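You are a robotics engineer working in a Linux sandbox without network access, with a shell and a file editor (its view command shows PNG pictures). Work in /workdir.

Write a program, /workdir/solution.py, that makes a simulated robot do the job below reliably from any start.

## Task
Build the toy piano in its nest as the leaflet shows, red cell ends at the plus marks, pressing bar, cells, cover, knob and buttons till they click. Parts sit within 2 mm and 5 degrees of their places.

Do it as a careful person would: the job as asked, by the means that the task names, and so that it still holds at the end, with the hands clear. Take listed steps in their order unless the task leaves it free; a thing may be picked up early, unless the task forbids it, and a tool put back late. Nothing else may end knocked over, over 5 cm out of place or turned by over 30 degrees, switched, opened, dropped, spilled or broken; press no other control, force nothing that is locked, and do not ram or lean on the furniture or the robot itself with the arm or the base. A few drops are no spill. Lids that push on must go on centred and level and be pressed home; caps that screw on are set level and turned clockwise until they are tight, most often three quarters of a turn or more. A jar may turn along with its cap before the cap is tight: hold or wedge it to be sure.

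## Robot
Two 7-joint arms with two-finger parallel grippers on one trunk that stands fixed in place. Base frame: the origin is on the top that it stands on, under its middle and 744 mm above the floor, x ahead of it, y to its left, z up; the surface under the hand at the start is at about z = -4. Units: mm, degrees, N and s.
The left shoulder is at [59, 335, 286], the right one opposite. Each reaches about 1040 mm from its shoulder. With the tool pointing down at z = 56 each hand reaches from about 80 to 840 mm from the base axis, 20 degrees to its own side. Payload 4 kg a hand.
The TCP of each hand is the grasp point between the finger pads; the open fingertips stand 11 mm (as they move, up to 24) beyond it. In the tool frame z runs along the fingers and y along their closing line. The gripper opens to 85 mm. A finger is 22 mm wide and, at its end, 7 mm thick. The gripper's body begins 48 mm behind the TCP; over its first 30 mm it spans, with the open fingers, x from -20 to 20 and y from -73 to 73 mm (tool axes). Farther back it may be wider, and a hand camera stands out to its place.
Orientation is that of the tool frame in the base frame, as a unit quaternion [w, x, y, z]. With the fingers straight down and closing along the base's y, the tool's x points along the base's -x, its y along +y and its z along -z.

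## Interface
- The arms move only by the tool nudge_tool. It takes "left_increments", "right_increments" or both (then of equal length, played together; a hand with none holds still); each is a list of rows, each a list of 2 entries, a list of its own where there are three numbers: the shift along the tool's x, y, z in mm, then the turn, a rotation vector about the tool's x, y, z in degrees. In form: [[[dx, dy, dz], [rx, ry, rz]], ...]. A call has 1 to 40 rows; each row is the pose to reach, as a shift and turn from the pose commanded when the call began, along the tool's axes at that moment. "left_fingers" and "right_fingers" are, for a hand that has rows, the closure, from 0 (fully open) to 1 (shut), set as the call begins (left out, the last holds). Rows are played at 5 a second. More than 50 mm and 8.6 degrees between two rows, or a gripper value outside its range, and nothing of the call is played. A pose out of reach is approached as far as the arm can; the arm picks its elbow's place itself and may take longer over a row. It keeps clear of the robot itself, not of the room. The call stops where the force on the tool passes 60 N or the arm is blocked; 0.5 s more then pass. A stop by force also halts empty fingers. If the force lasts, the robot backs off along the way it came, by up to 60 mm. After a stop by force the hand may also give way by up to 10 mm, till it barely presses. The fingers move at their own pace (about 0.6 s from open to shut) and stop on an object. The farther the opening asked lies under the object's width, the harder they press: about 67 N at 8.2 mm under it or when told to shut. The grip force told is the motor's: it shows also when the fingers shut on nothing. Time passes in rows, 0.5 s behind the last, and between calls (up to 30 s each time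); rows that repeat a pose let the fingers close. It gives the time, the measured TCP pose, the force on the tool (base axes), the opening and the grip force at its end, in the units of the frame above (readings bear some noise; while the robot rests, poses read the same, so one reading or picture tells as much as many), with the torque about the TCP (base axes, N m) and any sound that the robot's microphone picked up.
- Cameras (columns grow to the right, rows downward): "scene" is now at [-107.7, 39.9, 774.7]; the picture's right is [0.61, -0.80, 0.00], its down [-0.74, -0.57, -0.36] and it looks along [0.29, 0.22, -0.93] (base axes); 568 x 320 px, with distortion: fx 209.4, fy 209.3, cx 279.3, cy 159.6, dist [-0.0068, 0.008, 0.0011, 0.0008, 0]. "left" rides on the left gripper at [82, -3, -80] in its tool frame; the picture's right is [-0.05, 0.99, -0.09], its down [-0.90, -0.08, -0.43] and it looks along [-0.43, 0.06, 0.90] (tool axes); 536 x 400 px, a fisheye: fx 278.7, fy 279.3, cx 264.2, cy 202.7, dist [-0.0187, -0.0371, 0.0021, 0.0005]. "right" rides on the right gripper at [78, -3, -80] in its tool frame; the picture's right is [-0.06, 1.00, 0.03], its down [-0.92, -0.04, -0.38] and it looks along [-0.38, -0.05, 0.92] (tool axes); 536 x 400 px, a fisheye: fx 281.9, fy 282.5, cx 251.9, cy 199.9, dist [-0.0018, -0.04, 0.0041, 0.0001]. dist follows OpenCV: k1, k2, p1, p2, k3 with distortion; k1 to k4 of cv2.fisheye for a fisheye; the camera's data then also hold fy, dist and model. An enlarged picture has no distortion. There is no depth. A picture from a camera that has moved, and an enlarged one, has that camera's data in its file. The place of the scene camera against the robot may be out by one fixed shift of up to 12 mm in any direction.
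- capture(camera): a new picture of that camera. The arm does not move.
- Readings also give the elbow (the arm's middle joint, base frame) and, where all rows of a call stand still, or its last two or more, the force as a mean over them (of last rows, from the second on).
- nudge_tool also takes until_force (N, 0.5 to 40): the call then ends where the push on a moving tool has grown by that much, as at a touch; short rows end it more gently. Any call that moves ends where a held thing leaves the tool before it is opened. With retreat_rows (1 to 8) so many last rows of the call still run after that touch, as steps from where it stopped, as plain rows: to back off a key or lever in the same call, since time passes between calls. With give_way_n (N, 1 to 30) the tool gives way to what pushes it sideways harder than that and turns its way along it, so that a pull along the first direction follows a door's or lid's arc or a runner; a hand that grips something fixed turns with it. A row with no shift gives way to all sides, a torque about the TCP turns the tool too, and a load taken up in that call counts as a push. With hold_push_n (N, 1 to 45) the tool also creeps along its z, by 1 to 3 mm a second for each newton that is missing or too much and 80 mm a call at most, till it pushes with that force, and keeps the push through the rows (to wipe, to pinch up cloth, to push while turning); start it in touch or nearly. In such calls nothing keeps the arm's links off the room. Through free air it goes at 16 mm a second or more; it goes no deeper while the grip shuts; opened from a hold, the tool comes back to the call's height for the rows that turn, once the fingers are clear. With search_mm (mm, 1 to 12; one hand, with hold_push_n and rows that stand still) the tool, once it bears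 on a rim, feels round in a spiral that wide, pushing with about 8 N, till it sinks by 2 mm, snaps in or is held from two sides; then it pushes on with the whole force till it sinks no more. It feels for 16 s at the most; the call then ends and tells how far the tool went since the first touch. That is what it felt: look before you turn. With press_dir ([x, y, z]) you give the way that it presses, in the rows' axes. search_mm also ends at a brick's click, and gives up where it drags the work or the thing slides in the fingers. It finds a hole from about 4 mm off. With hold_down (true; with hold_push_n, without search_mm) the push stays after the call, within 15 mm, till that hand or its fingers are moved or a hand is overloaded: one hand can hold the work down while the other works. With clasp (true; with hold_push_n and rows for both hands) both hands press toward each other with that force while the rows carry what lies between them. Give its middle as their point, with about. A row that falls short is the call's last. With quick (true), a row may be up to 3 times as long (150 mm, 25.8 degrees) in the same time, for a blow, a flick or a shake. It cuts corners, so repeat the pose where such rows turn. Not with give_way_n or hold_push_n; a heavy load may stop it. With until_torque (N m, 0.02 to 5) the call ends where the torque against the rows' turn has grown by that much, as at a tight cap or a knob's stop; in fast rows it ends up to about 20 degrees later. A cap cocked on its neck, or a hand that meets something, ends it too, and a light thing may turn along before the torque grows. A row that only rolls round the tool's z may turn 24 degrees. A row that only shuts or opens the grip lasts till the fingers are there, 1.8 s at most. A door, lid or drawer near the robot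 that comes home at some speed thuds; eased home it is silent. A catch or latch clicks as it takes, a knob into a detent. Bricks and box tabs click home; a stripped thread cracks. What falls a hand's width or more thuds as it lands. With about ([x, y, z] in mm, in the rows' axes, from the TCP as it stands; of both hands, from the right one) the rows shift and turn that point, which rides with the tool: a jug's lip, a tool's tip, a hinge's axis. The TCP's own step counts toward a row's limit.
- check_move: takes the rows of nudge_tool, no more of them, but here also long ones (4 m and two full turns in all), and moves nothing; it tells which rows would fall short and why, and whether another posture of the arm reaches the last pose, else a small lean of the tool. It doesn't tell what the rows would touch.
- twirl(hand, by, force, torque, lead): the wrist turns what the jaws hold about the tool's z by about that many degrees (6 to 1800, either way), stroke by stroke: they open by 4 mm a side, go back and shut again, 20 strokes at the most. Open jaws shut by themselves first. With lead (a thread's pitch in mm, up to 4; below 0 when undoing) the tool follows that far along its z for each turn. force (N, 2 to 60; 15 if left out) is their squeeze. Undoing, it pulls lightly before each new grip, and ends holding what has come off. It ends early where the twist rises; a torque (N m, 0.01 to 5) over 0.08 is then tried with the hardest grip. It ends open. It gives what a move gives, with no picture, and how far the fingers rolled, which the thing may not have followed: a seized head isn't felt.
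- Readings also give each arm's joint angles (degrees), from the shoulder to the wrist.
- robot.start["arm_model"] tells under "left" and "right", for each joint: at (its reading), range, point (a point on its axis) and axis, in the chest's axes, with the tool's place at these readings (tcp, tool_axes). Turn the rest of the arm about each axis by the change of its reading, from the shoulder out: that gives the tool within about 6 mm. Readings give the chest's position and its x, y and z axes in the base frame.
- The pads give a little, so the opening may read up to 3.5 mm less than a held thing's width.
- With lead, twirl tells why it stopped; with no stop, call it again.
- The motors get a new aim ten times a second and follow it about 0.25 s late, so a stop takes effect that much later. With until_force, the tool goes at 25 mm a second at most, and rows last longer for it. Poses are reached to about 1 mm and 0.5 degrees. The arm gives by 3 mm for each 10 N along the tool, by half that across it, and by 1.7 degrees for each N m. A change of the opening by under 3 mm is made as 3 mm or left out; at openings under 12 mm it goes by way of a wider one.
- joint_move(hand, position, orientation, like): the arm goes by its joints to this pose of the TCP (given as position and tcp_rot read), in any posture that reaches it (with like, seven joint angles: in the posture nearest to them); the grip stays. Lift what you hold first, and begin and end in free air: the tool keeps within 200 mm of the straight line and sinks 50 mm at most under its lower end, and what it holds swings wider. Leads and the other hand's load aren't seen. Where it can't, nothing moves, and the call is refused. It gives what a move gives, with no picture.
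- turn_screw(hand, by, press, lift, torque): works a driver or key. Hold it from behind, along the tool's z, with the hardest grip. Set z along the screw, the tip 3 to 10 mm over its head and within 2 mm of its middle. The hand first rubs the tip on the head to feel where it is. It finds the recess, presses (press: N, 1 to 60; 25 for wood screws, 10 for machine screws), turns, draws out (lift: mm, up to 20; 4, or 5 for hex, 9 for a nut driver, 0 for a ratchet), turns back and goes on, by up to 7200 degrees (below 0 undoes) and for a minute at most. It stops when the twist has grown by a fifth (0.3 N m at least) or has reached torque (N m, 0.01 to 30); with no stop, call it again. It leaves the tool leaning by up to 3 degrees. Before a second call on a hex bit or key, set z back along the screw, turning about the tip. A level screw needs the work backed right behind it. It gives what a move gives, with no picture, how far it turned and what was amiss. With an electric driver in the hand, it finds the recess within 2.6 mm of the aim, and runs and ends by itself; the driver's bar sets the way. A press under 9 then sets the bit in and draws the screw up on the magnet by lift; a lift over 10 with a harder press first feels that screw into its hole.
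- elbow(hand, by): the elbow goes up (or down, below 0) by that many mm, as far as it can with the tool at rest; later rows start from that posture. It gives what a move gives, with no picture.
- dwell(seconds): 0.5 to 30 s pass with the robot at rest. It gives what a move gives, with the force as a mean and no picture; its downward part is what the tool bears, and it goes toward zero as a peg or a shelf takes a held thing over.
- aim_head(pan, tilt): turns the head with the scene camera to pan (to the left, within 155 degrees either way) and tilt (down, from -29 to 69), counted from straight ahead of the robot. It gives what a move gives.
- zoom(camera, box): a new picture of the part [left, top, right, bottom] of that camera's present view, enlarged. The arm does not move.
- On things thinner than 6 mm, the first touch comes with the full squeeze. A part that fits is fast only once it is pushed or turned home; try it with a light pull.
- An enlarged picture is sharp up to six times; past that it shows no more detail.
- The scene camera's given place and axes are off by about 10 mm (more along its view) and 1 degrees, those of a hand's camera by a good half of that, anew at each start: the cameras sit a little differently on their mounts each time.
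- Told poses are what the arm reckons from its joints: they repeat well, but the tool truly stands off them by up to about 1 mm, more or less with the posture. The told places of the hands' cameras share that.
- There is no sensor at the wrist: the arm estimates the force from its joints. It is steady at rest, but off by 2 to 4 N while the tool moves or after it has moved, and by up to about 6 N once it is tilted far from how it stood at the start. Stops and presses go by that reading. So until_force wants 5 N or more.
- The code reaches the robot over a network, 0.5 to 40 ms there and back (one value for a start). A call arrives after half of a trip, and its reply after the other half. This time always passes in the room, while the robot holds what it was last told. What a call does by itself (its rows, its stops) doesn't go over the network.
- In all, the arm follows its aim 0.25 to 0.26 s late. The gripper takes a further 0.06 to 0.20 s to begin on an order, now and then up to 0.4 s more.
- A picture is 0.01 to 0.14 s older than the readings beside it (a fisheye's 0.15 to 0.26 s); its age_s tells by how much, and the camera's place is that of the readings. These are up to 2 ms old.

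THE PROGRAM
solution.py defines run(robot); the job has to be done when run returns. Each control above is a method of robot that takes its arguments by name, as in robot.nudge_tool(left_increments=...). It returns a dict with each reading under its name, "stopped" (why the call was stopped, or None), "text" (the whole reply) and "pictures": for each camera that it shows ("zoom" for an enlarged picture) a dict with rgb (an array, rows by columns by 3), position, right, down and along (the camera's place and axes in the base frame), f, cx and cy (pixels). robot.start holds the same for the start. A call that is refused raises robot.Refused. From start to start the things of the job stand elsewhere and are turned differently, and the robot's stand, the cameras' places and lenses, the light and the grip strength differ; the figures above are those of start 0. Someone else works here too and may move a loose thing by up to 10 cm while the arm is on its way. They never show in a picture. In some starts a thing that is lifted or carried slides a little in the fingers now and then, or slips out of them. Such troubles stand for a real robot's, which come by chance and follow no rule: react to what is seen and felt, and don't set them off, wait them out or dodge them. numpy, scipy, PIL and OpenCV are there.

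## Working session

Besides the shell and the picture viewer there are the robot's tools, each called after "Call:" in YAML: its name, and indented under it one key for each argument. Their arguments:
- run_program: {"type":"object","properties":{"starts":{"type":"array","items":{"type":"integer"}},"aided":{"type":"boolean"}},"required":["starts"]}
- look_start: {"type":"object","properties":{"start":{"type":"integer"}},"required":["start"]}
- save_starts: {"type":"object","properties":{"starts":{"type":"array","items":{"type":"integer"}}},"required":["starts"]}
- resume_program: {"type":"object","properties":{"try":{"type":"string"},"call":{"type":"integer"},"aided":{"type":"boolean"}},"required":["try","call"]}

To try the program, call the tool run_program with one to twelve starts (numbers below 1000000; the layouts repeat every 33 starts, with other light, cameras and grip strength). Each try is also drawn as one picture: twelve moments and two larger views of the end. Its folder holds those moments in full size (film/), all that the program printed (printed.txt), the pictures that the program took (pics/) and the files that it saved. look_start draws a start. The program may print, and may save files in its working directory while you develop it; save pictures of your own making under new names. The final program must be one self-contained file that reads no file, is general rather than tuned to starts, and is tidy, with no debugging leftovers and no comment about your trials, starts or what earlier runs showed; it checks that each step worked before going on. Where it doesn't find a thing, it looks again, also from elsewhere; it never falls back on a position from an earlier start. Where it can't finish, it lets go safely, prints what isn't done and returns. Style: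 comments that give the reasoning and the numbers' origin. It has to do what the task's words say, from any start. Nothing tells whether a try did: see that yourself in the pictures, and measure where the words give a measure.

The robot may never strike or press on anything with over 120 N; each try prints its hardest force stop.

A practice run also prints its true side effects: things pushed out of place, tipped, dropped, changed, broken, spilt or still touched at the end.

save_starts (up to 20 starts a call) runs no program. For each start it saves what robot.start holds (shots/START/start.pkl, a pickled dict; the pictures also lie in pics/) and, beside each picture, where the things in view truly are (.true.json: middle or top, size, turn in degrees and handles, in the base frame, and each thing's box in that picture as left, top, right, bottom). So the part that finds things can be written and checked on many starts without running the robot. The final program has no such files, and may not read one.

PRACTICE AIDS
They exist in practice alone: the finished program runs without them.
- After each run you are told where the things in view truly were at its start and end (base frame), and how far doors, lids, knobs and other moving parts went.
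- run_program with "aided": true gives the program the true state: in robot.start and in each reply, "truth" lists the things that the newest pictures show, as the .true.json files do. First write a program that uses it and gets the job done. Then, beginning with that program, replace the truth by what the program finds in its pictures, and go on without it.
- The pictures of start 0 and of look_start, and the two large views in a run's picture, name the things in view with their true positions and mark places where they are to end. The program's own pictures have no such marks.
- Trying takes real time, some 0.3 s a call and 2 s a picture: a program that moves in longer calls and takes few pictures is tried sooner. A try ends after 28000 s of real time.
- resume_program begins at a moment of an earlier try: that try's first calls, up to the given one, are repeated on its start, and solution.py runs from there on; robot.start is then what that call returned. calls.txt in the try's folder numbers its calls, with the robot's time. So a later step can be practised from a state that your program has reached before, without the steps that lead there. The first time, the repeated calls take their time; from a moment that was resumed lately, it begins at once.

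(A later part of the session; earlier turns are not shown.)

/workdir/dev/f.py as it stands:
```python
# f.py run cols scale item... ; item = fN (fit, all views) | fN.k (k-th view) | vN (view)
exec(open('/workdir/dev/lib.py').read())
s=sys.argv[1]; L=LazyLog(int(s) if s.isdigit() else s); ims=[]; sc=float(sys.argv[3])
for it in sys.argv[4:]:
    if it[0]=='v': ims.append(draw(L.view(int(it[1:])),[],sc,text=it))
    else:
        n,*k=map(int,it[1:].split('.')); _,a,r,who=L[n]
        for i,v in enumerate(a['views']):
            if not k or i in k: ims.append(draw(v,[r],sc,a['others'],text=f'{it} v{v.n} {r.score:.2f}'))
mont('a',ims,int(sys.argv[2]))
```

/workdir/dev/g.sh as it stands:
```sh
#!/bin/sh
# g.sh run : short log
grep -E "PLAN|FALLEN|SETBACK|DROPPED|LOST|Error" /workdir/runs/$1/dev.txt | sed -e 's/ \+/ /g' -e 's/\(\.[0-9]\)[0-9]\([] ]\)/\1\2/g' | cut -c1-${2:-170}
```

```bash
cd /workdir && dev/g.sh $(ls runs | tail -1)
```

```text
 819.2 PLAN cell 1 [428.1 122.4 9.6 ] tilt 1 left Grip [0 0] 14.3 0 0 37 sp8 loc [218. 83. 1.] yaw 17 sl -0 lean 0 
 832.4 DROPPED cell 1
 834.1 SETBACK cell 1: it slipped out of the fingers
 866.1 FALLEN #10 cell 1 [4, 3, 2] sc 0.0 n 597 [449.0 360.9 18.1] up [-0.1 -0. 0.9] cpu 2 [([437.0, 317.0, 23.0], 82)]
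 866.1 SETBACK cell 1: it is not where it was thought to be
 886.5 FALLEN #15 cell 1 [8, 7, 6] sc 0.8 n 690 [435.6 316.2 23.3] up [-0.3 0. 0.9] cpu 3 [([437.0, 317.0, 23.0], 82)]
 886.5 PLAN cell 1 [435.6 316.2 23.3] tilt 19 left Grip [0 0] 14.3 0 13 18 sp8 loc [19. 41. 15.] yaw 85 sl 2 lean -0 
 906.7 DROPPED cell 1
 908.4 SETBACK cell 1: it slipped out of the fingers
 923.2 FALLEN #24 cell 1 [12, 11, 10] sc 0.9 n 658 [457.6 355.0 32.1] up [-0.3 -0. 0.9] cpu 2 [([458.0, 356.0, 32.0], 158)]
 923.2 PLAN cell 1 [457.6 355.0 32.1] tilt 22 left Grip [0 0] 14.3 180 0 16 sp8 loc [-26. 53. 24.] yaw 168 sl -0 lean -0 
 990.6 SETBACK cell 1: it jams above its seat
1037.2 FALLEN #54 cell 1 [26, 25, 24] sc 0.8 n 577 [256.6 -1.0 5.5] up [-0. -0. 1.] cpu 2 [([258.0, -1.0, 6.0], 172)]
1037.2 PLAN cell 1 [256.6 -1.0 5.5] tilt 0 right Grip [0 0] 14.3 180 20 26 sp8 loc [388. -59. -4.] yaw 104 sl 4 lean -0 
1131.2 SETBACK cell 1: it jams above its seat
1177.5 FALLEN #78 cell 1 [38, 37, 36] sc 0.8 n 575 [284.5 48.9 5.1] up [ 0. -0. 1.] cpu 2 [([285.0, 49.0, 6.0], 172)]
1177.5 PLAN cell 1 [284.5 48.9 5.1] tilt 0 left Grip [0 0] 14.3 180 13 38 sp8 loc [330. -43. -4.] yaw 104 sl 2 lean -0 
1281.0 SETBACK cell 1: it jams above its seat
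1316.7 FALLEN #102 cell 1 [50, 49, 48] sc 0.8 n 577 [283.9 -0.8 5.2] up [-0. 0. 1.] cpu 2 [([285.0, 0.0, 6.0], 167)]
1316.7 PLAN cell 1 [283.9 -0.8 5.2] tilt 0 left Pinch [0 0 0] 14.3 90 0 0 sp8 loc [380. -31. -4.] yaw 164 sl -0 lean -0 
1358.6 FALLEN #110 cell 1 [54, 53, 52] sc 0.8 n 580 [284.6 -0.3 4.8] up [-0. -0. 1.] cpu 2 [([286.0, 0.0, 6.0], 167)]
1358.6 PLAN cell 1 [284.6 -0.3 4.8] tilt 0 left Grip [0 0] 14.3 0 0 52 sp8 loc [380. -30. -4.] yaw 164 sl -0 lean 0 
1438.1 SETBACK cell 1: it jams above its seat
1474.2 FALLEN #134 cell 1 [66, 65, 64] sc 0.7 n 580 [285.0 1.3 5.7] up [-0. -0. 1.] cpu 2 [([286.0, 2.0, 6.0], 172)]
1474.2 PLAN cell 1 [285.0 1.3 5.7] tilt 0 left Grip [0 0] 14.3 0 20 60 sp8 loc [378. -31. -3.] yaw 164 sl 4 lean 0 
1558.7 SETBACK cell 1: it jams above its seat
1605.0 FALLEN #158 cell 1 [78, 77, 76] sc 0.7 n 519 [316.9 55.7 3.8] up [ 0.0 -0. 1. ] cpu 2 [([317.0, 56.0, 6.0], 122), ([303.0, 107.0, 6.0], 72)]
1605.0 PLAN cell 1 [316.9 55.7 3.8] tilt 0 left Grip [0 0] 14.3 180 20 83 sp8 loc [314. -12. -5.] yaw 152 sl 4 lean 0 
1703.8 SETBACK cell 1: it jams above its seat
1740.3 FALLEN #182 cell 1 [90, 89, 88] sc 0.8 n 577 [283.0 0.3 5.5] up [-0. -0. 1.] cpu 2 [([284.0, 1.0, 6.0], 121)]
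1740.3 PLAN cell 1 [283.0 0.3 5.5] tilt 0 left Grip [0 0] 14.3 180 0 76 sp8 loc [379. -32. -4.] yaw 164 sl -0 lean -0 
1815.3 SETBACK cell 1: it jams above its seat
1850.8 FALLEN #206 cell 1 [102, 101, 100] sc 0.8 n 575 [283.3 -1.1 5.0] up [-0. 0. 1.] cpu 2 [([284.0, -1.0, 6.0], 121)]
1850.8 PLAN cell 1 [283.3 -1.1 5.0] tilt 0 right Grip [0 0] 14.3 0 -20 83 sp8 loc [381. -32. -4.] yaw 164 sl -4 lean -0 
1940.4 SETBACK cell 1: it jams above its seat
1975.7 FALLEN #230 cell 1 [114, 113, 112] sc 0.7 n 576 [286.4 0.1 5.0] up [-0. 0. 1.] cpu 2 [([286.0, 0.0, 6.0], 137)]
1975.7 PLAN cell 1 [286.4 0.1 5.0] tilt 0 right Grip [0 0] 14.3 180 20 90 sp8 loc [379. -29. -4.] yaw 164 sl 4 lean 0 
2050.4 SETBACK cell 1: it jams above its seat
2099.1 FALLEN #254 cell 1 [126, 125, 124] sc 0.8 n 607 [260.6 -1.6 4.0] up [-0.0 -0. 1. ] cpu 2 [([260.0, -2.0, 6.0], 118)]
2099.1 PLAN cell 1 [260.6 -1.6 4.0] tilt 1 right Grip [0 0] 14.3 180 30 80 sp8 loc [387. -55. -5.] yaw -76 sl 6 lean -0 
2173.9 SETBACK cell 1: it jams above its seat
2228.2 FALLEN #278 cell 1 [138, 137, 136] sc 0.8 n 576 [284.9 49.1 5.4] up [ 0. -0. 1.] cpu 2 [([285.0, 50.0, 6.0], 128)]
2228.2 PLAN cell 1 [284.9 49.1 5.4] tilt 0 left Pinch [0 0 0] 14.3 90 0 0 sp8 loc [329. -43. -4.] yaw -106 sl 0 lean -0 
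2252.4 SETBACK cell 1: it slipped out of the fingers
2269.8 FALLEN #286 cell 1 [142, 141, 140] sc 0.8 n 577 [285.9 8.0 5.4] up [-0. 0. 1.] cpu 2 [([287.0, 9.0, 6.0], 129)]
2269.8 PLAN cell 1 [285.9 8.0 5.4] tilt 0 left Grip [0 0] 14.3 0 13 100 sp8 loc [371. -31. -4.] yaw -179 sl 2 lean -0 
2353.6 SETBACK cell 1: it jams above its seat
2375.0 LOST the cell 1 could not be fitted
2378.5 PLAN cell 2 [302.1 105.1 6.7] tilt 3 left Grip [0 0] 14.3 0 0 0 sp8 loc [268. -40. -2.] yaw -179 sl -0 lean 0 
2396.2 DROPPED cell 2
2397.9 SETBACK cell 2: it slipped out of the fingers
2413.2 FALLEN #316 cell 2 [156, 155, 154] sc 0.0 n 403 [437.8 292.4 13.1] up [-0.6 0. 0.7] cpu 1 [([418.0, 269.0, 40.0], 70)]
2413.2 SETBACK cell 2: it is not where it was thought to be
2439.1 FALLEN #321 cell 2 [160, 159, 158] sc 0.7 n 604 [362.8 -36.6 11.1] up [-0. 0. 1.] cpu 2 [([363.0, -35.0, 11.0], 13)]
2439.1 PLAN cell 2 [362.8 -36.6 11.1] tilt 0 left Pinch [0 0 0] 50.4 90 0 0 sp8 loc [396. 58. 2.] yaw -163 sl -0 lean -0 
2487.6 FALLEN #329 cell 2 [164, 163, 162] sc 0.7 n 606 [384.3 -26.1 10.9] up [-0. -0. 1.] cpu 2 [([385.0, -25.0, 11.0], 13)]
2487.6 PLAN cell 2 [384.3 -26.1 10.9] tilt 0 left Grip [0 0] 14.3 180 0 8 sp8 loc [380. 77. 2.] yaw -166 sl -0 lean -0 
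2507.7 DROPPED cell 2
2509.5 SETBACK cell 2: it slipped out of the fingers
2524.8 FALLEN #337 cell 2 [168, 167, 166] sc 0.9 n 610 [441.7 293.9 50.9] up [0.0 0. 1. ] cpu 2 [([418.0, 269.0, 40.0], 70), ([442.0, 294.0, 51.0], 91)]
2524.8 PLAN cell 2 [441.7 293.9 50.9] tilt 1 right Grip [0 0] 14.3 180 13 14 sp8 loc [40. 53. 44.] yaw -28 sl 2 lean 0 
2613.3 SETBACK cell 2: it jams above its seat
2651.6 FALLEN #362 cell 2 [180, 179, 178] sc 0.8 n 602 [383.5 -25.7 11.1] up [-0. -0. 1.] cpu 2 [([383.0, -26.0, 12.0], 77)]
2651.6 PLAN cell 2 [383.5 -25.7 11.1] tilt 0 right Grip [0 0] 14.3 180 20 30 sp8 loc [380. 77. 2.] yaw -166 sl 4 lean -0 
2735.3 SETBACK cell 2: it jams above its seat
2771.7 FALLEN #386 cell 2 [192, 191, 190] sc 0.7 n 601 [383.6 -24.7 11.0] up [ 0. -0. 1.] cpu 2 [([383.0, -25.0, 12.0], 60)]
2771.7 PLAN cell 2 [383.6 -24.7 11.0] tilt 0 left Grip [0 0] 14.3 0 13 30 sp8 loc [379. 76. 2.] yaw -166 sl 2 lean 0 
2863.6 SETBACK cell 2: it jams above its seat
2902.7 FALLEN #410 cell 2 [204, 203, 202] sc 0.8 n 604 [389.1 -24.5 10.9] up [-0.0 0. 1. ] cpu 2 [([390.0, -23.0, 11.0], 90)]
2902.7 PLAN cell 2 [389.1 -24.5 10.9] tilt 1 left Grip [0 0] 14.3 180 13 32 sp8 loc [377. 82. 2.] yaw -166 sl 2 lean 0 
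2922.5 SETBACK cell 2: it slipped out of the fingers
2949.9 FALLEN #418 cell 2 [208, 207, 206] sc 0.0 n 405 [463.6 215.4 4.2] up [-0. -0. 1.] cpu 1 [([487.0, 176.0, 6.0], 9)]
2949.9 SETBACK cell 2: it is not where it was thought to be
2974.2 FALLEN #424 cell 2 [213, 212, 211] sc 0.8 n 579 [485.2 176. 4.9] up [-0. 0. 1.] cpu 2 [([487.0, 176.0, 6.0], 9)]
2974.2 PLAN cell 2 [485.2 176. 4.9] tilt 0 left Grip [0 0] 14.3 0 0 84 sp8 loc [148. 128. -4.] yaw 88 sl -0 lean -0 
3047.9 SETBACK cell 2: it jams above its seat
3089.6 FALLEN #448 cell 2 [225, 224, 223] sc 0.8 n 602 [382.8 -24.8 11.3] up [-0.0 0. 1. ] cpu 2 [([383.0, -24.0, 12.0], 43)]
3089.6 PLAN cell 2 [382.8 -24.8 11.3] tilt 1 right Grip [0 0] 14.3 180 13 50 sp8 loc [379. 76. 2.] yaw -165 sl 2 lean -0 
3179.1 SETBACK cell 2: it jams above its seat
3209.4 FALLEN #472 cell 2 [237, 236, 235] sc 0.8 n 609 [401.8 116.4 12.2] up [0.0 0. 1. ] cpu 3 [([402.0, 117.0, 12.0], 134)]
3209.4 PLAN cell 2 [401.8 116.4 12.2] tilt 0 left Pinch [-20 0 0] 14.3 90 0 10 sp8 loc [231. 58. 3.] yaw -84 sl -0 lean -0 
3262.3 FALLEN #480 cell 2 [241, 240, 239] sc 0.8 n 602 [381.5 -25.8 11.2] up [-0. -0. 1.] cpu 2 [([382.0, -25.0, 12.0], 161)]
3262.3 PLAN cell 2 [381.5 -25.8 11.2] tilt 0 left Grip [0 0] 14.3 180 0 60 sp8 loc [380. 75. 2.] yaw -165 sl -0 lean -0 
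3336.7 SETBACK cell 2: it jams above its seat
3370.5 FALLEN #504 cell 2 [253, 252, 251] sc 0.8 n 577 [408.8 -2.6 11.1] up [0. 0. 1.] cpu 2 [([409.0, -2.0, 12.0], 172)]
3370.5 PLAN cell 2 [408.8 -2.6 11.1] tilt 0 right Grip [0 0] 14.3 180 20 70 sp8 loc [350. 96. 2.] yaw -136 sl 4 lean 0 
3462.1 SETBACK cell 2: it jams above its seat
3503.0 FALLEN #528 cell 2 [265, 264, 263] sc 0.6 n 605 [407.8 -2.4 11.2] up [ 0. -0. 1.] cpu 2 [([408.0, -2.0, 12.0], 163)]
3503.0 PLAN cell 2 [407.8 -2.4 11.2] tilt 0 left Grip [0 0] 14.3 180 13 76 sp8 loc [350. 95. 2.] yaw -136 sl 2 lean -0 
3577.0 SETBACK cell 2: it jams above its seat
3623.0 FALLEN #552 cell 2 [277, 276, 275] sc 0.8 n 605 [388.3 -25.4 10.5] up [-0.0 0. 1. ] cpu 2 [([389.0, -24.0, 11.0], 167)]
3623.0 PLAN cell 2 [388.3 -25.4 10.5] tilt 0 left Grip [0 0] 14.3 180 20 76 sp8 loc [378. 81. 2.] yaw -166 sl 4 lean 0 
3697.5 SETBACK cell 2: it jams above its seat
3714.8 LOST the cell 2 could not be fitted
3761.6 PLAN cell 3 [284.0 0.5 3.9] tilt 3 left Grip [0 0] 14.3 0 0 0 sp8 loc [379. -31. -5.] yaw 164 sl -0 lean 0 
3778.9 DROPPED cell 3
3780.6 SETBACK cell 3: it slipped out of the fingers
3795.9 FALLEN #588 cell 3 [297, 296, 295] sc 0.8 n 612 [423.3 237.0 25.0] up [0.0 0. 1. ] cpu 2 [([424.0, 237.0, 26.0], 64)]
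3795.9 PLAN cell 3 [423.3 237.0 25.0] tilt 1 right Grip [0 0] 14.3 180 13 14 sp8 loc [102. 49. 17.] yaw -7 sl 2 lean 0 
3818.4 SETBACK cell 3: the hand met something above it
3834.6 FALLEN #593 cell 3 [300, 299, 298] sc 0.9 n 583 [422.4 239.2 24.9] up [ 0.0 -0. 1. ] cpu 2 [([422.0, 238.0, 26.0], 56)]
3834.6 PLAN cell 3 [422.4 239.2 24.9] tilt 1 right Grip [0 0] 14.3 180 0 11 sp8 loc [100. 47. 17.] yaw -7 sl -0 lean -0 
3844.0 SETBACK cell 3: the hand met something above it
3856.0 FALLEN #598 cell 3 [303, 302, 301] sc 0.9 n 602 [423.0 240.3 25.2] up [ 0. -0. 1.] cpu 2 [([423.0, 239.0, 26.0], 58)]
3856.0 PLAN cell 3 [423.0 240.3 25.2] tilt 0 left Grip [0 0] 14.3 180 0 14 sp8 loc [99. 48. 17.] yaw -7 sl -0 lean -0 
3881.8 SETBACK cell 3: the hand met something above it
3896.8 FALLEN #603 cell 3 [306, 305, 304] sc 0.9 n 583 [421.4 239.3 25.4] up [ 0.0 -0. 1. ] cpu 3 [([422.0, 240.0, 26.0], 65)]
3896.8 PLAN cell 3 [421.4 239.3 25.4] tilt 0 left Grip [0 0] 14.3 0 13 24 sp8 loc [101. 46. 17.] yaw -7 sl 2 lean 0 
3915.0 SETBACK cell 3: the hand met something above it
3927.1 FALLEN #608 cell 3 [309, 308, 307] sc 0.7 n 633 [421.6 239.9 25.4] up [0.0 0. 1. ] cpu 3 [([422.0, 240.0, 26.0], 65)]
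3927.1 PLAN cell 3 [421.6 239.9 25.4] tilt 0 left Grip [0 0] 14.3 180 13 32 sp8 loc [100. 46. 17.] yaw -8 sl 2 lean 0 
3942.0 SETBACK cell 3: the hand met something above it
3956.0 FALLEN #613 cell 3 [312, 311, 310] sc 0.9 n 586 [418.1 239.9 25.1] up [ 0.0 -0. 1. ] cpu 2 [([418.0, 240.0, 26.0], 64)]
3956.0 PLAN cell 3 [418.1 239.9 25.1] tilt 0 right Grip [0 0] 14.3 180 20 42 sp8 loc [101. 43. 17.] yaw -9 sl 4 lean -0 
3984.4 SETBACK cell 3: the fingers met something beside it
3995.5 FALLEN #622 cell 3 [316, 315, 314] sc 0.9 n 600 [411.4 249.2 25.7] up [0.0 0. 1. ] cpu 2 [([411.0, 248.0, 26.0], 41)]
3995.5 PLAN cell 3 [411.4 249.2 25.7] tilt 1 right Pinch [-20 0 0] 14.3 90 0 12 sp8 loc [93. 34. 18.] yaw -11 sl 0 lean -0 
4008.9 SETBACK cell 3: the fingers met something beside it
4020.5 FALLEN #631 cell 3 [320, 319, 318] sc 0.9 n 571 [411.8 252.2 25.0] up [-0. 0. 1.] cpu 2 [([411.0, 251.0, 26.0], 48)]
4020.5 PLAN cell 3 [411.8 252.2 25.0] tilt 0 right Pinch [0 0 0] 14.3 90 0 39 sp4 loc [90. 33. 17.] yaw -13 sl -0 lean -0 
4035.7 SETBACK cell 3: the fingers met something beside it
4047.3 FALLEN #640 cell 3 [324, 323, 322] sc 0.8 n 574 [410.1 255.8 25.1] up [ 0.0 -0. 1. ] cpu 2 [([410.0, 255.0, 26.0], 81)]
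4047.3 PLAN cell 3 [410.1 255.8 25.1] tilt 0 right Pinch [0 0 0] 50.4 90 0 0 sp8 loc [87. 31. 17.] yaw -14 sl -0 lean 0 
4062.7 SETBACK cell 3: the fingers met something beside it
4077.0 FALLEN #649 cell 3 [328, 327, 326] sc 0.9 n 575 [409.5 256.5 24.2] up [0.0 0. 1. ] cpu 2 [([409.0, 256.0, 26.0], 85)]
4077.0 PLAN cell 3 [409.5 256.5 24.2] tilt 0 right Pinch [0 0 0] 50.4 -90 0 121 sp8 loc [86. 30. 16.] yaw -15 sl -0 lean -0 
4093.8 SETBACK cell 3: the fingers met something beside it
4104.0 FALLEN #658 cell 3 [332, 331, 330] sc 0.9 n 576 [409.5 257. 24.5] up [ 0. -0. 1.] cpu 2 [([409.0, 256.0, 26.0], 90)]
4104.0 PLAN cell 3 [409.5 257. 24.5] tilt 0 left Pinch [-20 0 0] 14.3 90 0 128 sp8 loc [86. 30. 16.] yaw -16 sl 0 lean 0 
4138.7 SETBACK cell 3: the fingers met something beside it
4150.6 FALLEN #667 cell 3 [336, 335, 334] sc 0.9 n 577 [410.0 256.2 25.3] up [0.0 0. 1. ] cpu 2 [([411.0, 257.0, 26.0], 90)]
4150.6 PLAN cell 3 [410.0 256.2 25.3] tilt 0 left Pinch [-20 0 0] 14.3 -90 0 144 sp8 loc [86. 30. 17.] yaw -16 sl -0 lean 25 
4180.3 SETBACK cell 3: the fingers met something beside it
4194.4 FALLEN #676 cell 3 [340, 339, 338] sc 0.6 n 635 [407.9 257.6 25.1] up [ 0.0 -0. 1. ] cpu 2 [([408.0, 258.0, 26.0], 90)]
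4194.4 PLAN cell 3 [407.9 257.6 25.1] tilt 0 left Pinch [-10 0 0] 14.3 -90 0 174 sp8 loc [86. 28. 17.] yaw -17 sl -0 lean 25 
4218.1 SETBACK cell 3: the fingers met something beside it
4238.0 FALLEN #685 cell 3 [344, 343, 342] sc 0.8 n 575 [402.6 259.9 24.9] up [-0.0 -0. 1. ] cpu 2 [([403.0, 260.0, 26.0], 90)]
4238.0 PLAN cell 3 [402.6 259.9 24.9] tilt 0 left Pinch [-20 0 0] 14.3 90 0 194 sp4 loc [85. 22. 17.] yaw -19 sl 5 lean -17 
4261.7 SETBACK cell 3: the fingers met something beside it
4273.5 FALLEN #694 cell 3 [348, 347, 346] sc 0.9 n 565 [402.5 259.9 25.1] up [0.0 0. 1. ] cpu 3 [([403.0, 260.0, 26.0], 90)]
4273.5 PLAN cell 3 [402.5 259.9 25.1] tilt 0 left Pinch [-20 0 0] 14.3 -90 20 248 sp4 loc [85. 22. 17.] yaw -18 sl -6 lean 9 
4305.3 SETBACK cell 3: the hand met something above it
4307.8 LOST the cell 3 could not be fitted
4310.8 SETBACK All parts are fitted, but these do not look right: red key, orange key, yellow key, green key, teal key, blue key, purple key, pink key, cover, purple knob
```

```bash
cd /workdir && awk '$1>=923 && $1<=965' runs/058_start269/dev.txt | sed -e 's/q \[[^]]*\]//' -e 's/ \+/ /g' | cut -c1-190 | head -40; timeout 300 python dev/f.py 058_start269 3 0.8 v12 v13 v14 v15 v16 v17
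```

```text
 923.2 c514 nudge l fly<travel<look_from 7 p [493.7, 365.2, 149.5] F [0.6, -2.9, -0.2] o 85.2 0.1 
 923.2 view 12 left look_from<examine<advance
 923.2 FALLEN #24 cell 1 [12, 11, 10] sc 0.96 n 658 [457.66 355.03 32.14] up [-0.38 -0. 0.92] cpu 2 [([458.0, 356.0, 32.0], 158)]
 923.2 spot 12 cell 1 0.47[459 355]
 923.2 fit#25 plan<advance<install [12, 11, 10] sc 0.29 n 3150 d [ 0.67 -1.27 -3.06] [0. 0. 0.] s 0.954
 923.2 PLAN cell 1 [457.66 355.03 32.14] tilt 22 left Grip [0 0] 14.3 180 0 16 sp8 loc [-26. 53. 24.] yaw 168 sl -0 lean -0 
 930.0 c516 nudge l fly<travel<take 13 p [461.6, 363.1, 96.1] F [-0.9, 0.3, 1.0] o 21.2 0.0 
 932.0 c517 nudge l move<feel<take 7 {'until_force': 8} p [461.4, 362.6, 75.2] F [-1.3, -2.1, 1.4] o 21.2 0.1 
 932.0 view 13 left take<advance<install
 932.0 fit#27 take<advance<install [12, 11, 10, 13] sc 0.90 n 891 d [-0.02 0.11 0.32] [-0. -0. 0.] s 0.954
 932.0 fit#28 best_fit<best_fit<take [12, 11, 10, 13] sc 0.88 n 915 d [-0.07 0.02 0.03] [0. 0.67 0.2 ] s 0.954
 932.0 fit#29 take<advance<install [13] sc 0.97 n 232 d [0.8 0.07 0.07] [-0. 0.13 -0.07] s 0.954
 933.6 c519 nudge l move<feel<take 5 {'until_force': 8} p [461.5, 363.7, 63.8] F [0.1, -0.7, 0.4] o 21.2 0.0 
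 935.6 c520 nudge l move<feel<take 7 {'until_force': 8} p [462.1, 363.7, 51.5] F [0.3, -1.0, 1.4] o 21.2 0.1 
 937.1 c521 nudge l grip<close_on<take 3 p [462.2, 363.8, 51.5] F [0.3, -0.6, 1.3] o 13.2 60.0 
 941.1 c522 nudge l fly<travel<insert 17 p [453.0, 363.6, 94.1] F [-0.8, -2.4, 0.4] o 13.2 60.7 
 945.0 c523 nudge l fly<travel<insert 17 p [448.8, 366.1, 90.5] F [0.3, -1.9, 0.4] o 13.2 61.2 
 946.4 c524 elbow l travel<insert<advance 0 p [447.9, 366.1, 90.3] F [0.6, -2.9, 0.5] o 13.2 60.6 {'left hand out of reach, approached as far as the arm can': 'row 1'}
 947.5 c525 nudge l move<fly<travel 3 p [448.0, 366.6, 90.2] F [0.6, -2.1, 0.4] o 13.2 60.3 
 948.9 c526 nudge l move<insert<advance 4 p [448.3, 367.2, 73.0] F [-0.1, -2.8, 0.6] o 13.2 60.9 
 948.9 view 14 left look_over<measure<insert
 948.9 view 15 left measure<insert<advance
 948.9 fit#32 best_fit<best_fit<measure [14, 15] sc 0.96 n 272 d [ 0.03 -0.49 -0.85] [-0.04 -1.75 0.13] s 0.954
 948.9 fit#33 measure<insert<advance [14, 15] sc 0.28 n 1465 d [-0.1 0.73 -1.16] [-0.04 -0.02 0.13] s 0.954
 950.9 c529 nudge l move<feel<insert 6 {'until_force': 8} p [449.9, 365.2, 56.8] F [-0.6, -4.8, -0.3] o 13.2 60.8 
 950.9 view 16 left look_over<measure<insert
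 950.9 view 17 left measure<insert<advance
 950.9 fit#36 best_fit<best_fit<measure [16, 17] sc 0.92 n 274 d [-1.04 -0.06 1.38] [-0.02 2.37 -0.36] s 0.954
 950.9 fit#37 measure<insert<advance [16, 17] sc 0.28 n 1498 d [-0.67 0.25 -0.32] [-0.07 -0.02 0.26] s 0.954
 952.2 c532 nudge l move<insert<advance 3 p [449.3, 366.1, 56.5] F [-1.0, -7.3, 4.2] o 13.2 60.8 
 953.4 c533 nudge l move<feel<insert 12 {'until_force': 8} p [449.4, 366.3, 56.1] F [-0.2, -5.1, -1.0] o 13.2 60.7 STOP stopped in row 3 (left hand): the force on the tool changed by as much
 954.5 c534 nudge l move<feel<insert 3 {'until_force': 8} p [449.5, 366.2, 56.1] F [0.0, -4.8, -1.1] o 13.2 60.2 
 955.7 c535 nudge l move<feel<insert 3 {'until_force': 8} p [449.0, 366.5, 56.1] F [-2.0, -6.0, 0.2] o 13.2 60.8 
 955.7 view 18 left look_over<measure<insert
 955.7 view 19 left measure<insert<advance
 955.7 fit#40 best_fit<best_fit<measure [18, 19] sc 0.93 n 272 d [ 1.3 0.08 -1.17] [ 0.02 -1.6 0.4 ] s 0.954
 955.7 fit#41 measure<insert<advance [18, 19] sc 0.29 n 1541 d [ 0.1 0.49 -0.41] [-0.04 -0.02 0.33] s 0.954
 957.0 c538 nudge l move<insert<advance 3 p [449.5, 365.8, 56.4] F [-2.0, -5.6, 1.4] o 13.2 60.5 
 958.2 c539 nudge l move<feel<insert 11 {'until_force': 8} p [449.8, 365.8, 56.8] F [-0.7, -4.0, 0.7] o 13.2 61.1 STOP stopped in row 3 (left hand): the force on the tool changed by as much 
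```

View /workdir/v/a.png

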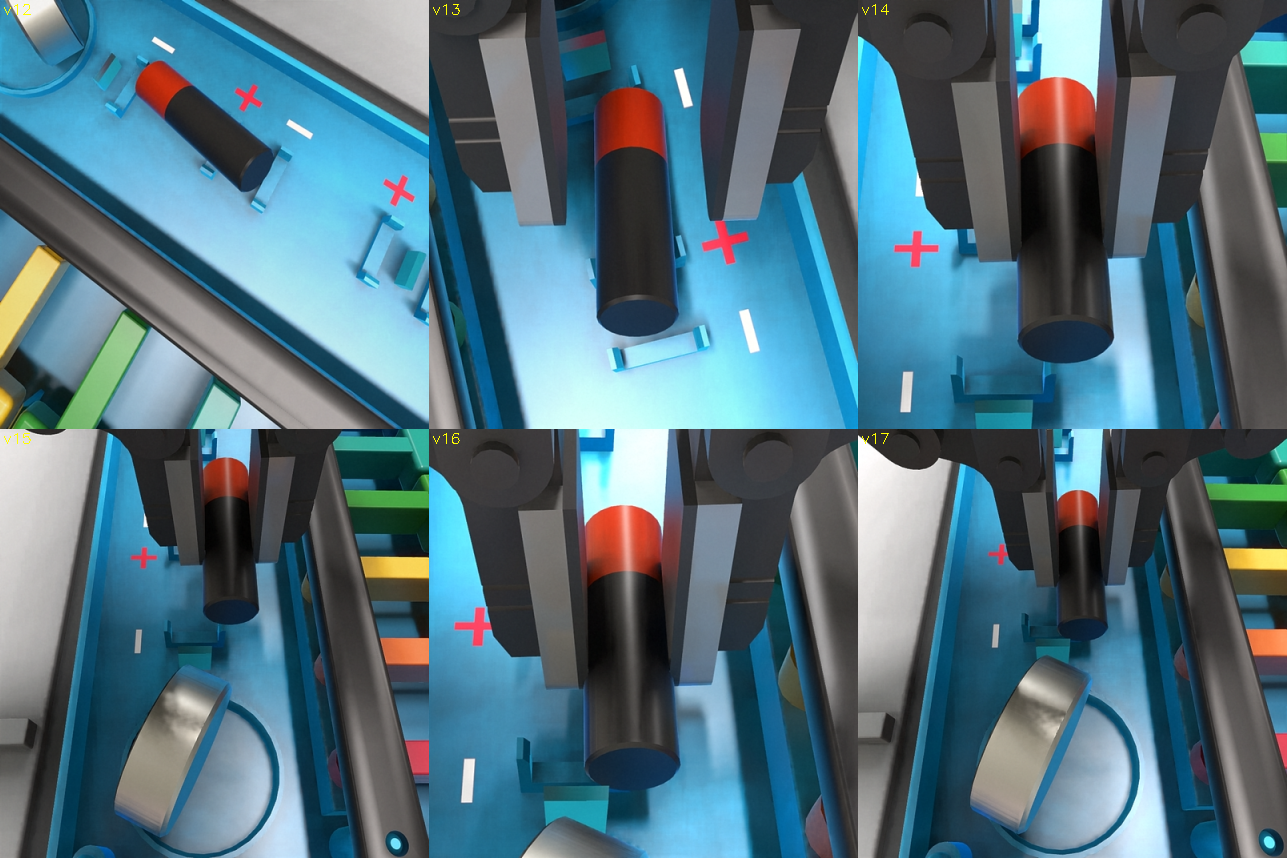

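```bash
cd /workdir && awk '$1>=886.5 && $1<=912' runs/058_start269/dev.txt | sed -e 's/q \[[^]]*\]//' -e 's/ \+/ /g' | cut -c1-190 | head -40; timeout 300 python dev/f.py 058_start269 4 0.7 v6 v7 v8 v9
```

```text
 886.5 c494 nudge l fly<travel<look_from 11 p [407.4, 270.8, 153.9] F [0.8, -2.0, 1.6] o 85.2 0.0 
 886.5 view 8 left look_from<examine<advance
 886.5 FALLEN #15 cell 1 [8, 7, 6] sc 0.80 n 690 [435.62 316.24 23.33] up [-0.32 0. 0.95] cpu 3 [([437.0, 317.0, 23.0], 82)]
 886.5 spot 8 cell 1 0.86[436 316]
 886.5 fit#16 plan<advance<install [8, 7, 6] sc 0.72 n 2829 d [0.41 0.39 0.13] [0. 0. 0.] s 0.954
 886.5 PLAN cell 1 [435.62 316.24 23.33] tilt 19 left Grip [0 0] 14.3 0 13 18 sp8 loc [19. 41. 15.] yaw 85 sl 2 lean -0 
 894.2 c496 nudge l fly<travel<take 17 p [440.2, 314.7, 90.0] F [1.6, -2.0, -0.3] o 21.5 0.0 
 895.9 c497 elbow l travel<take<advance 0 p [440.2, 314.7, 90.0] F [1.6, -2.6, -0.4] o 21.5 0.0 {'left hand out of reach, approached as far as the arm can': 'row 1'}
 897.1 c498 nudge l move<fly<travel 3 p [440.2, 314.7, 89.9] F [1.4, -2.7, -0.4] o 21.5 0.0 
 899.0 c499 nudge l move<feel<take 7 {'until_force': 8} p [440.1, 314.9, 68.3] F [1.1, -2.8, -0.4] o 21.5 0.0 
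 899.0 view 9 left take<advance<install
 899.0 fit#18 take<advance<install [8, 7, 6, 9] sc 0.77 n 914 d [ 0.06 0.25 -0.32] [-0. 0. 0.] s 0.954
 899.0 fit#19 best_fit<best_fit<take [8, 7, 6, 9] sc 0.77 n 914 d [ 0. -0. -0.] [-0. -0.08 0.07] s 0.954
 899.0 fit#20 take<advance<install [9] sc 0.97 n 226 d [-0.08 0.17 -0. ] [-0. 0.03 -0.14] s 0.954
 900.7 c501 nudge l move<feel<take 5 {'until_force': 8} p [439.8, 315.7, 56.7] F [1.5, -2.2, -0.6] o 21.5 0.0 
 902.4 c502 nudge l move<feel<take 6 {'until_force': 8} p [440.3, 315.6, 45.3] F [0.3, -1.6, 0.7] o 21.5 0.1 
 904.1 c503 nudge l grip<close_on<take 3 p [440.4, 315.0, 45.8] F [0.2, -2.2, 2.8] o 13.5 60.1 
 906.7 c504 nudge l fly<travel<insert 10 p [442.8, 332.5, 98.4] F [0.9, -1.3, -0.8] o 13.2 58.6 
 906.7 DROPPED cell 1
 908.4 c505 nudge l fly<travel<insert 6 p [446.0, 350.6, 95.3] F [0.7, -1.3, 0.2] o 20.8 0.1 
 908.4 SETBACK cell 1: it slipped out of the fingers
 909.5 c506 nudge l grip<release<let_go 3 p [446.0, 350.6, 95.3] F [0.6, -1.1, 0.2] o 24.0 0.0 
 910.9 c507 nudge l release<let_go<install 4 p [449.0, 350.9, 120.3] F [0.7, -1.6, -0.7] o 24.0 0.1 
 910.9 TRY ck507 cell 1 astray
```

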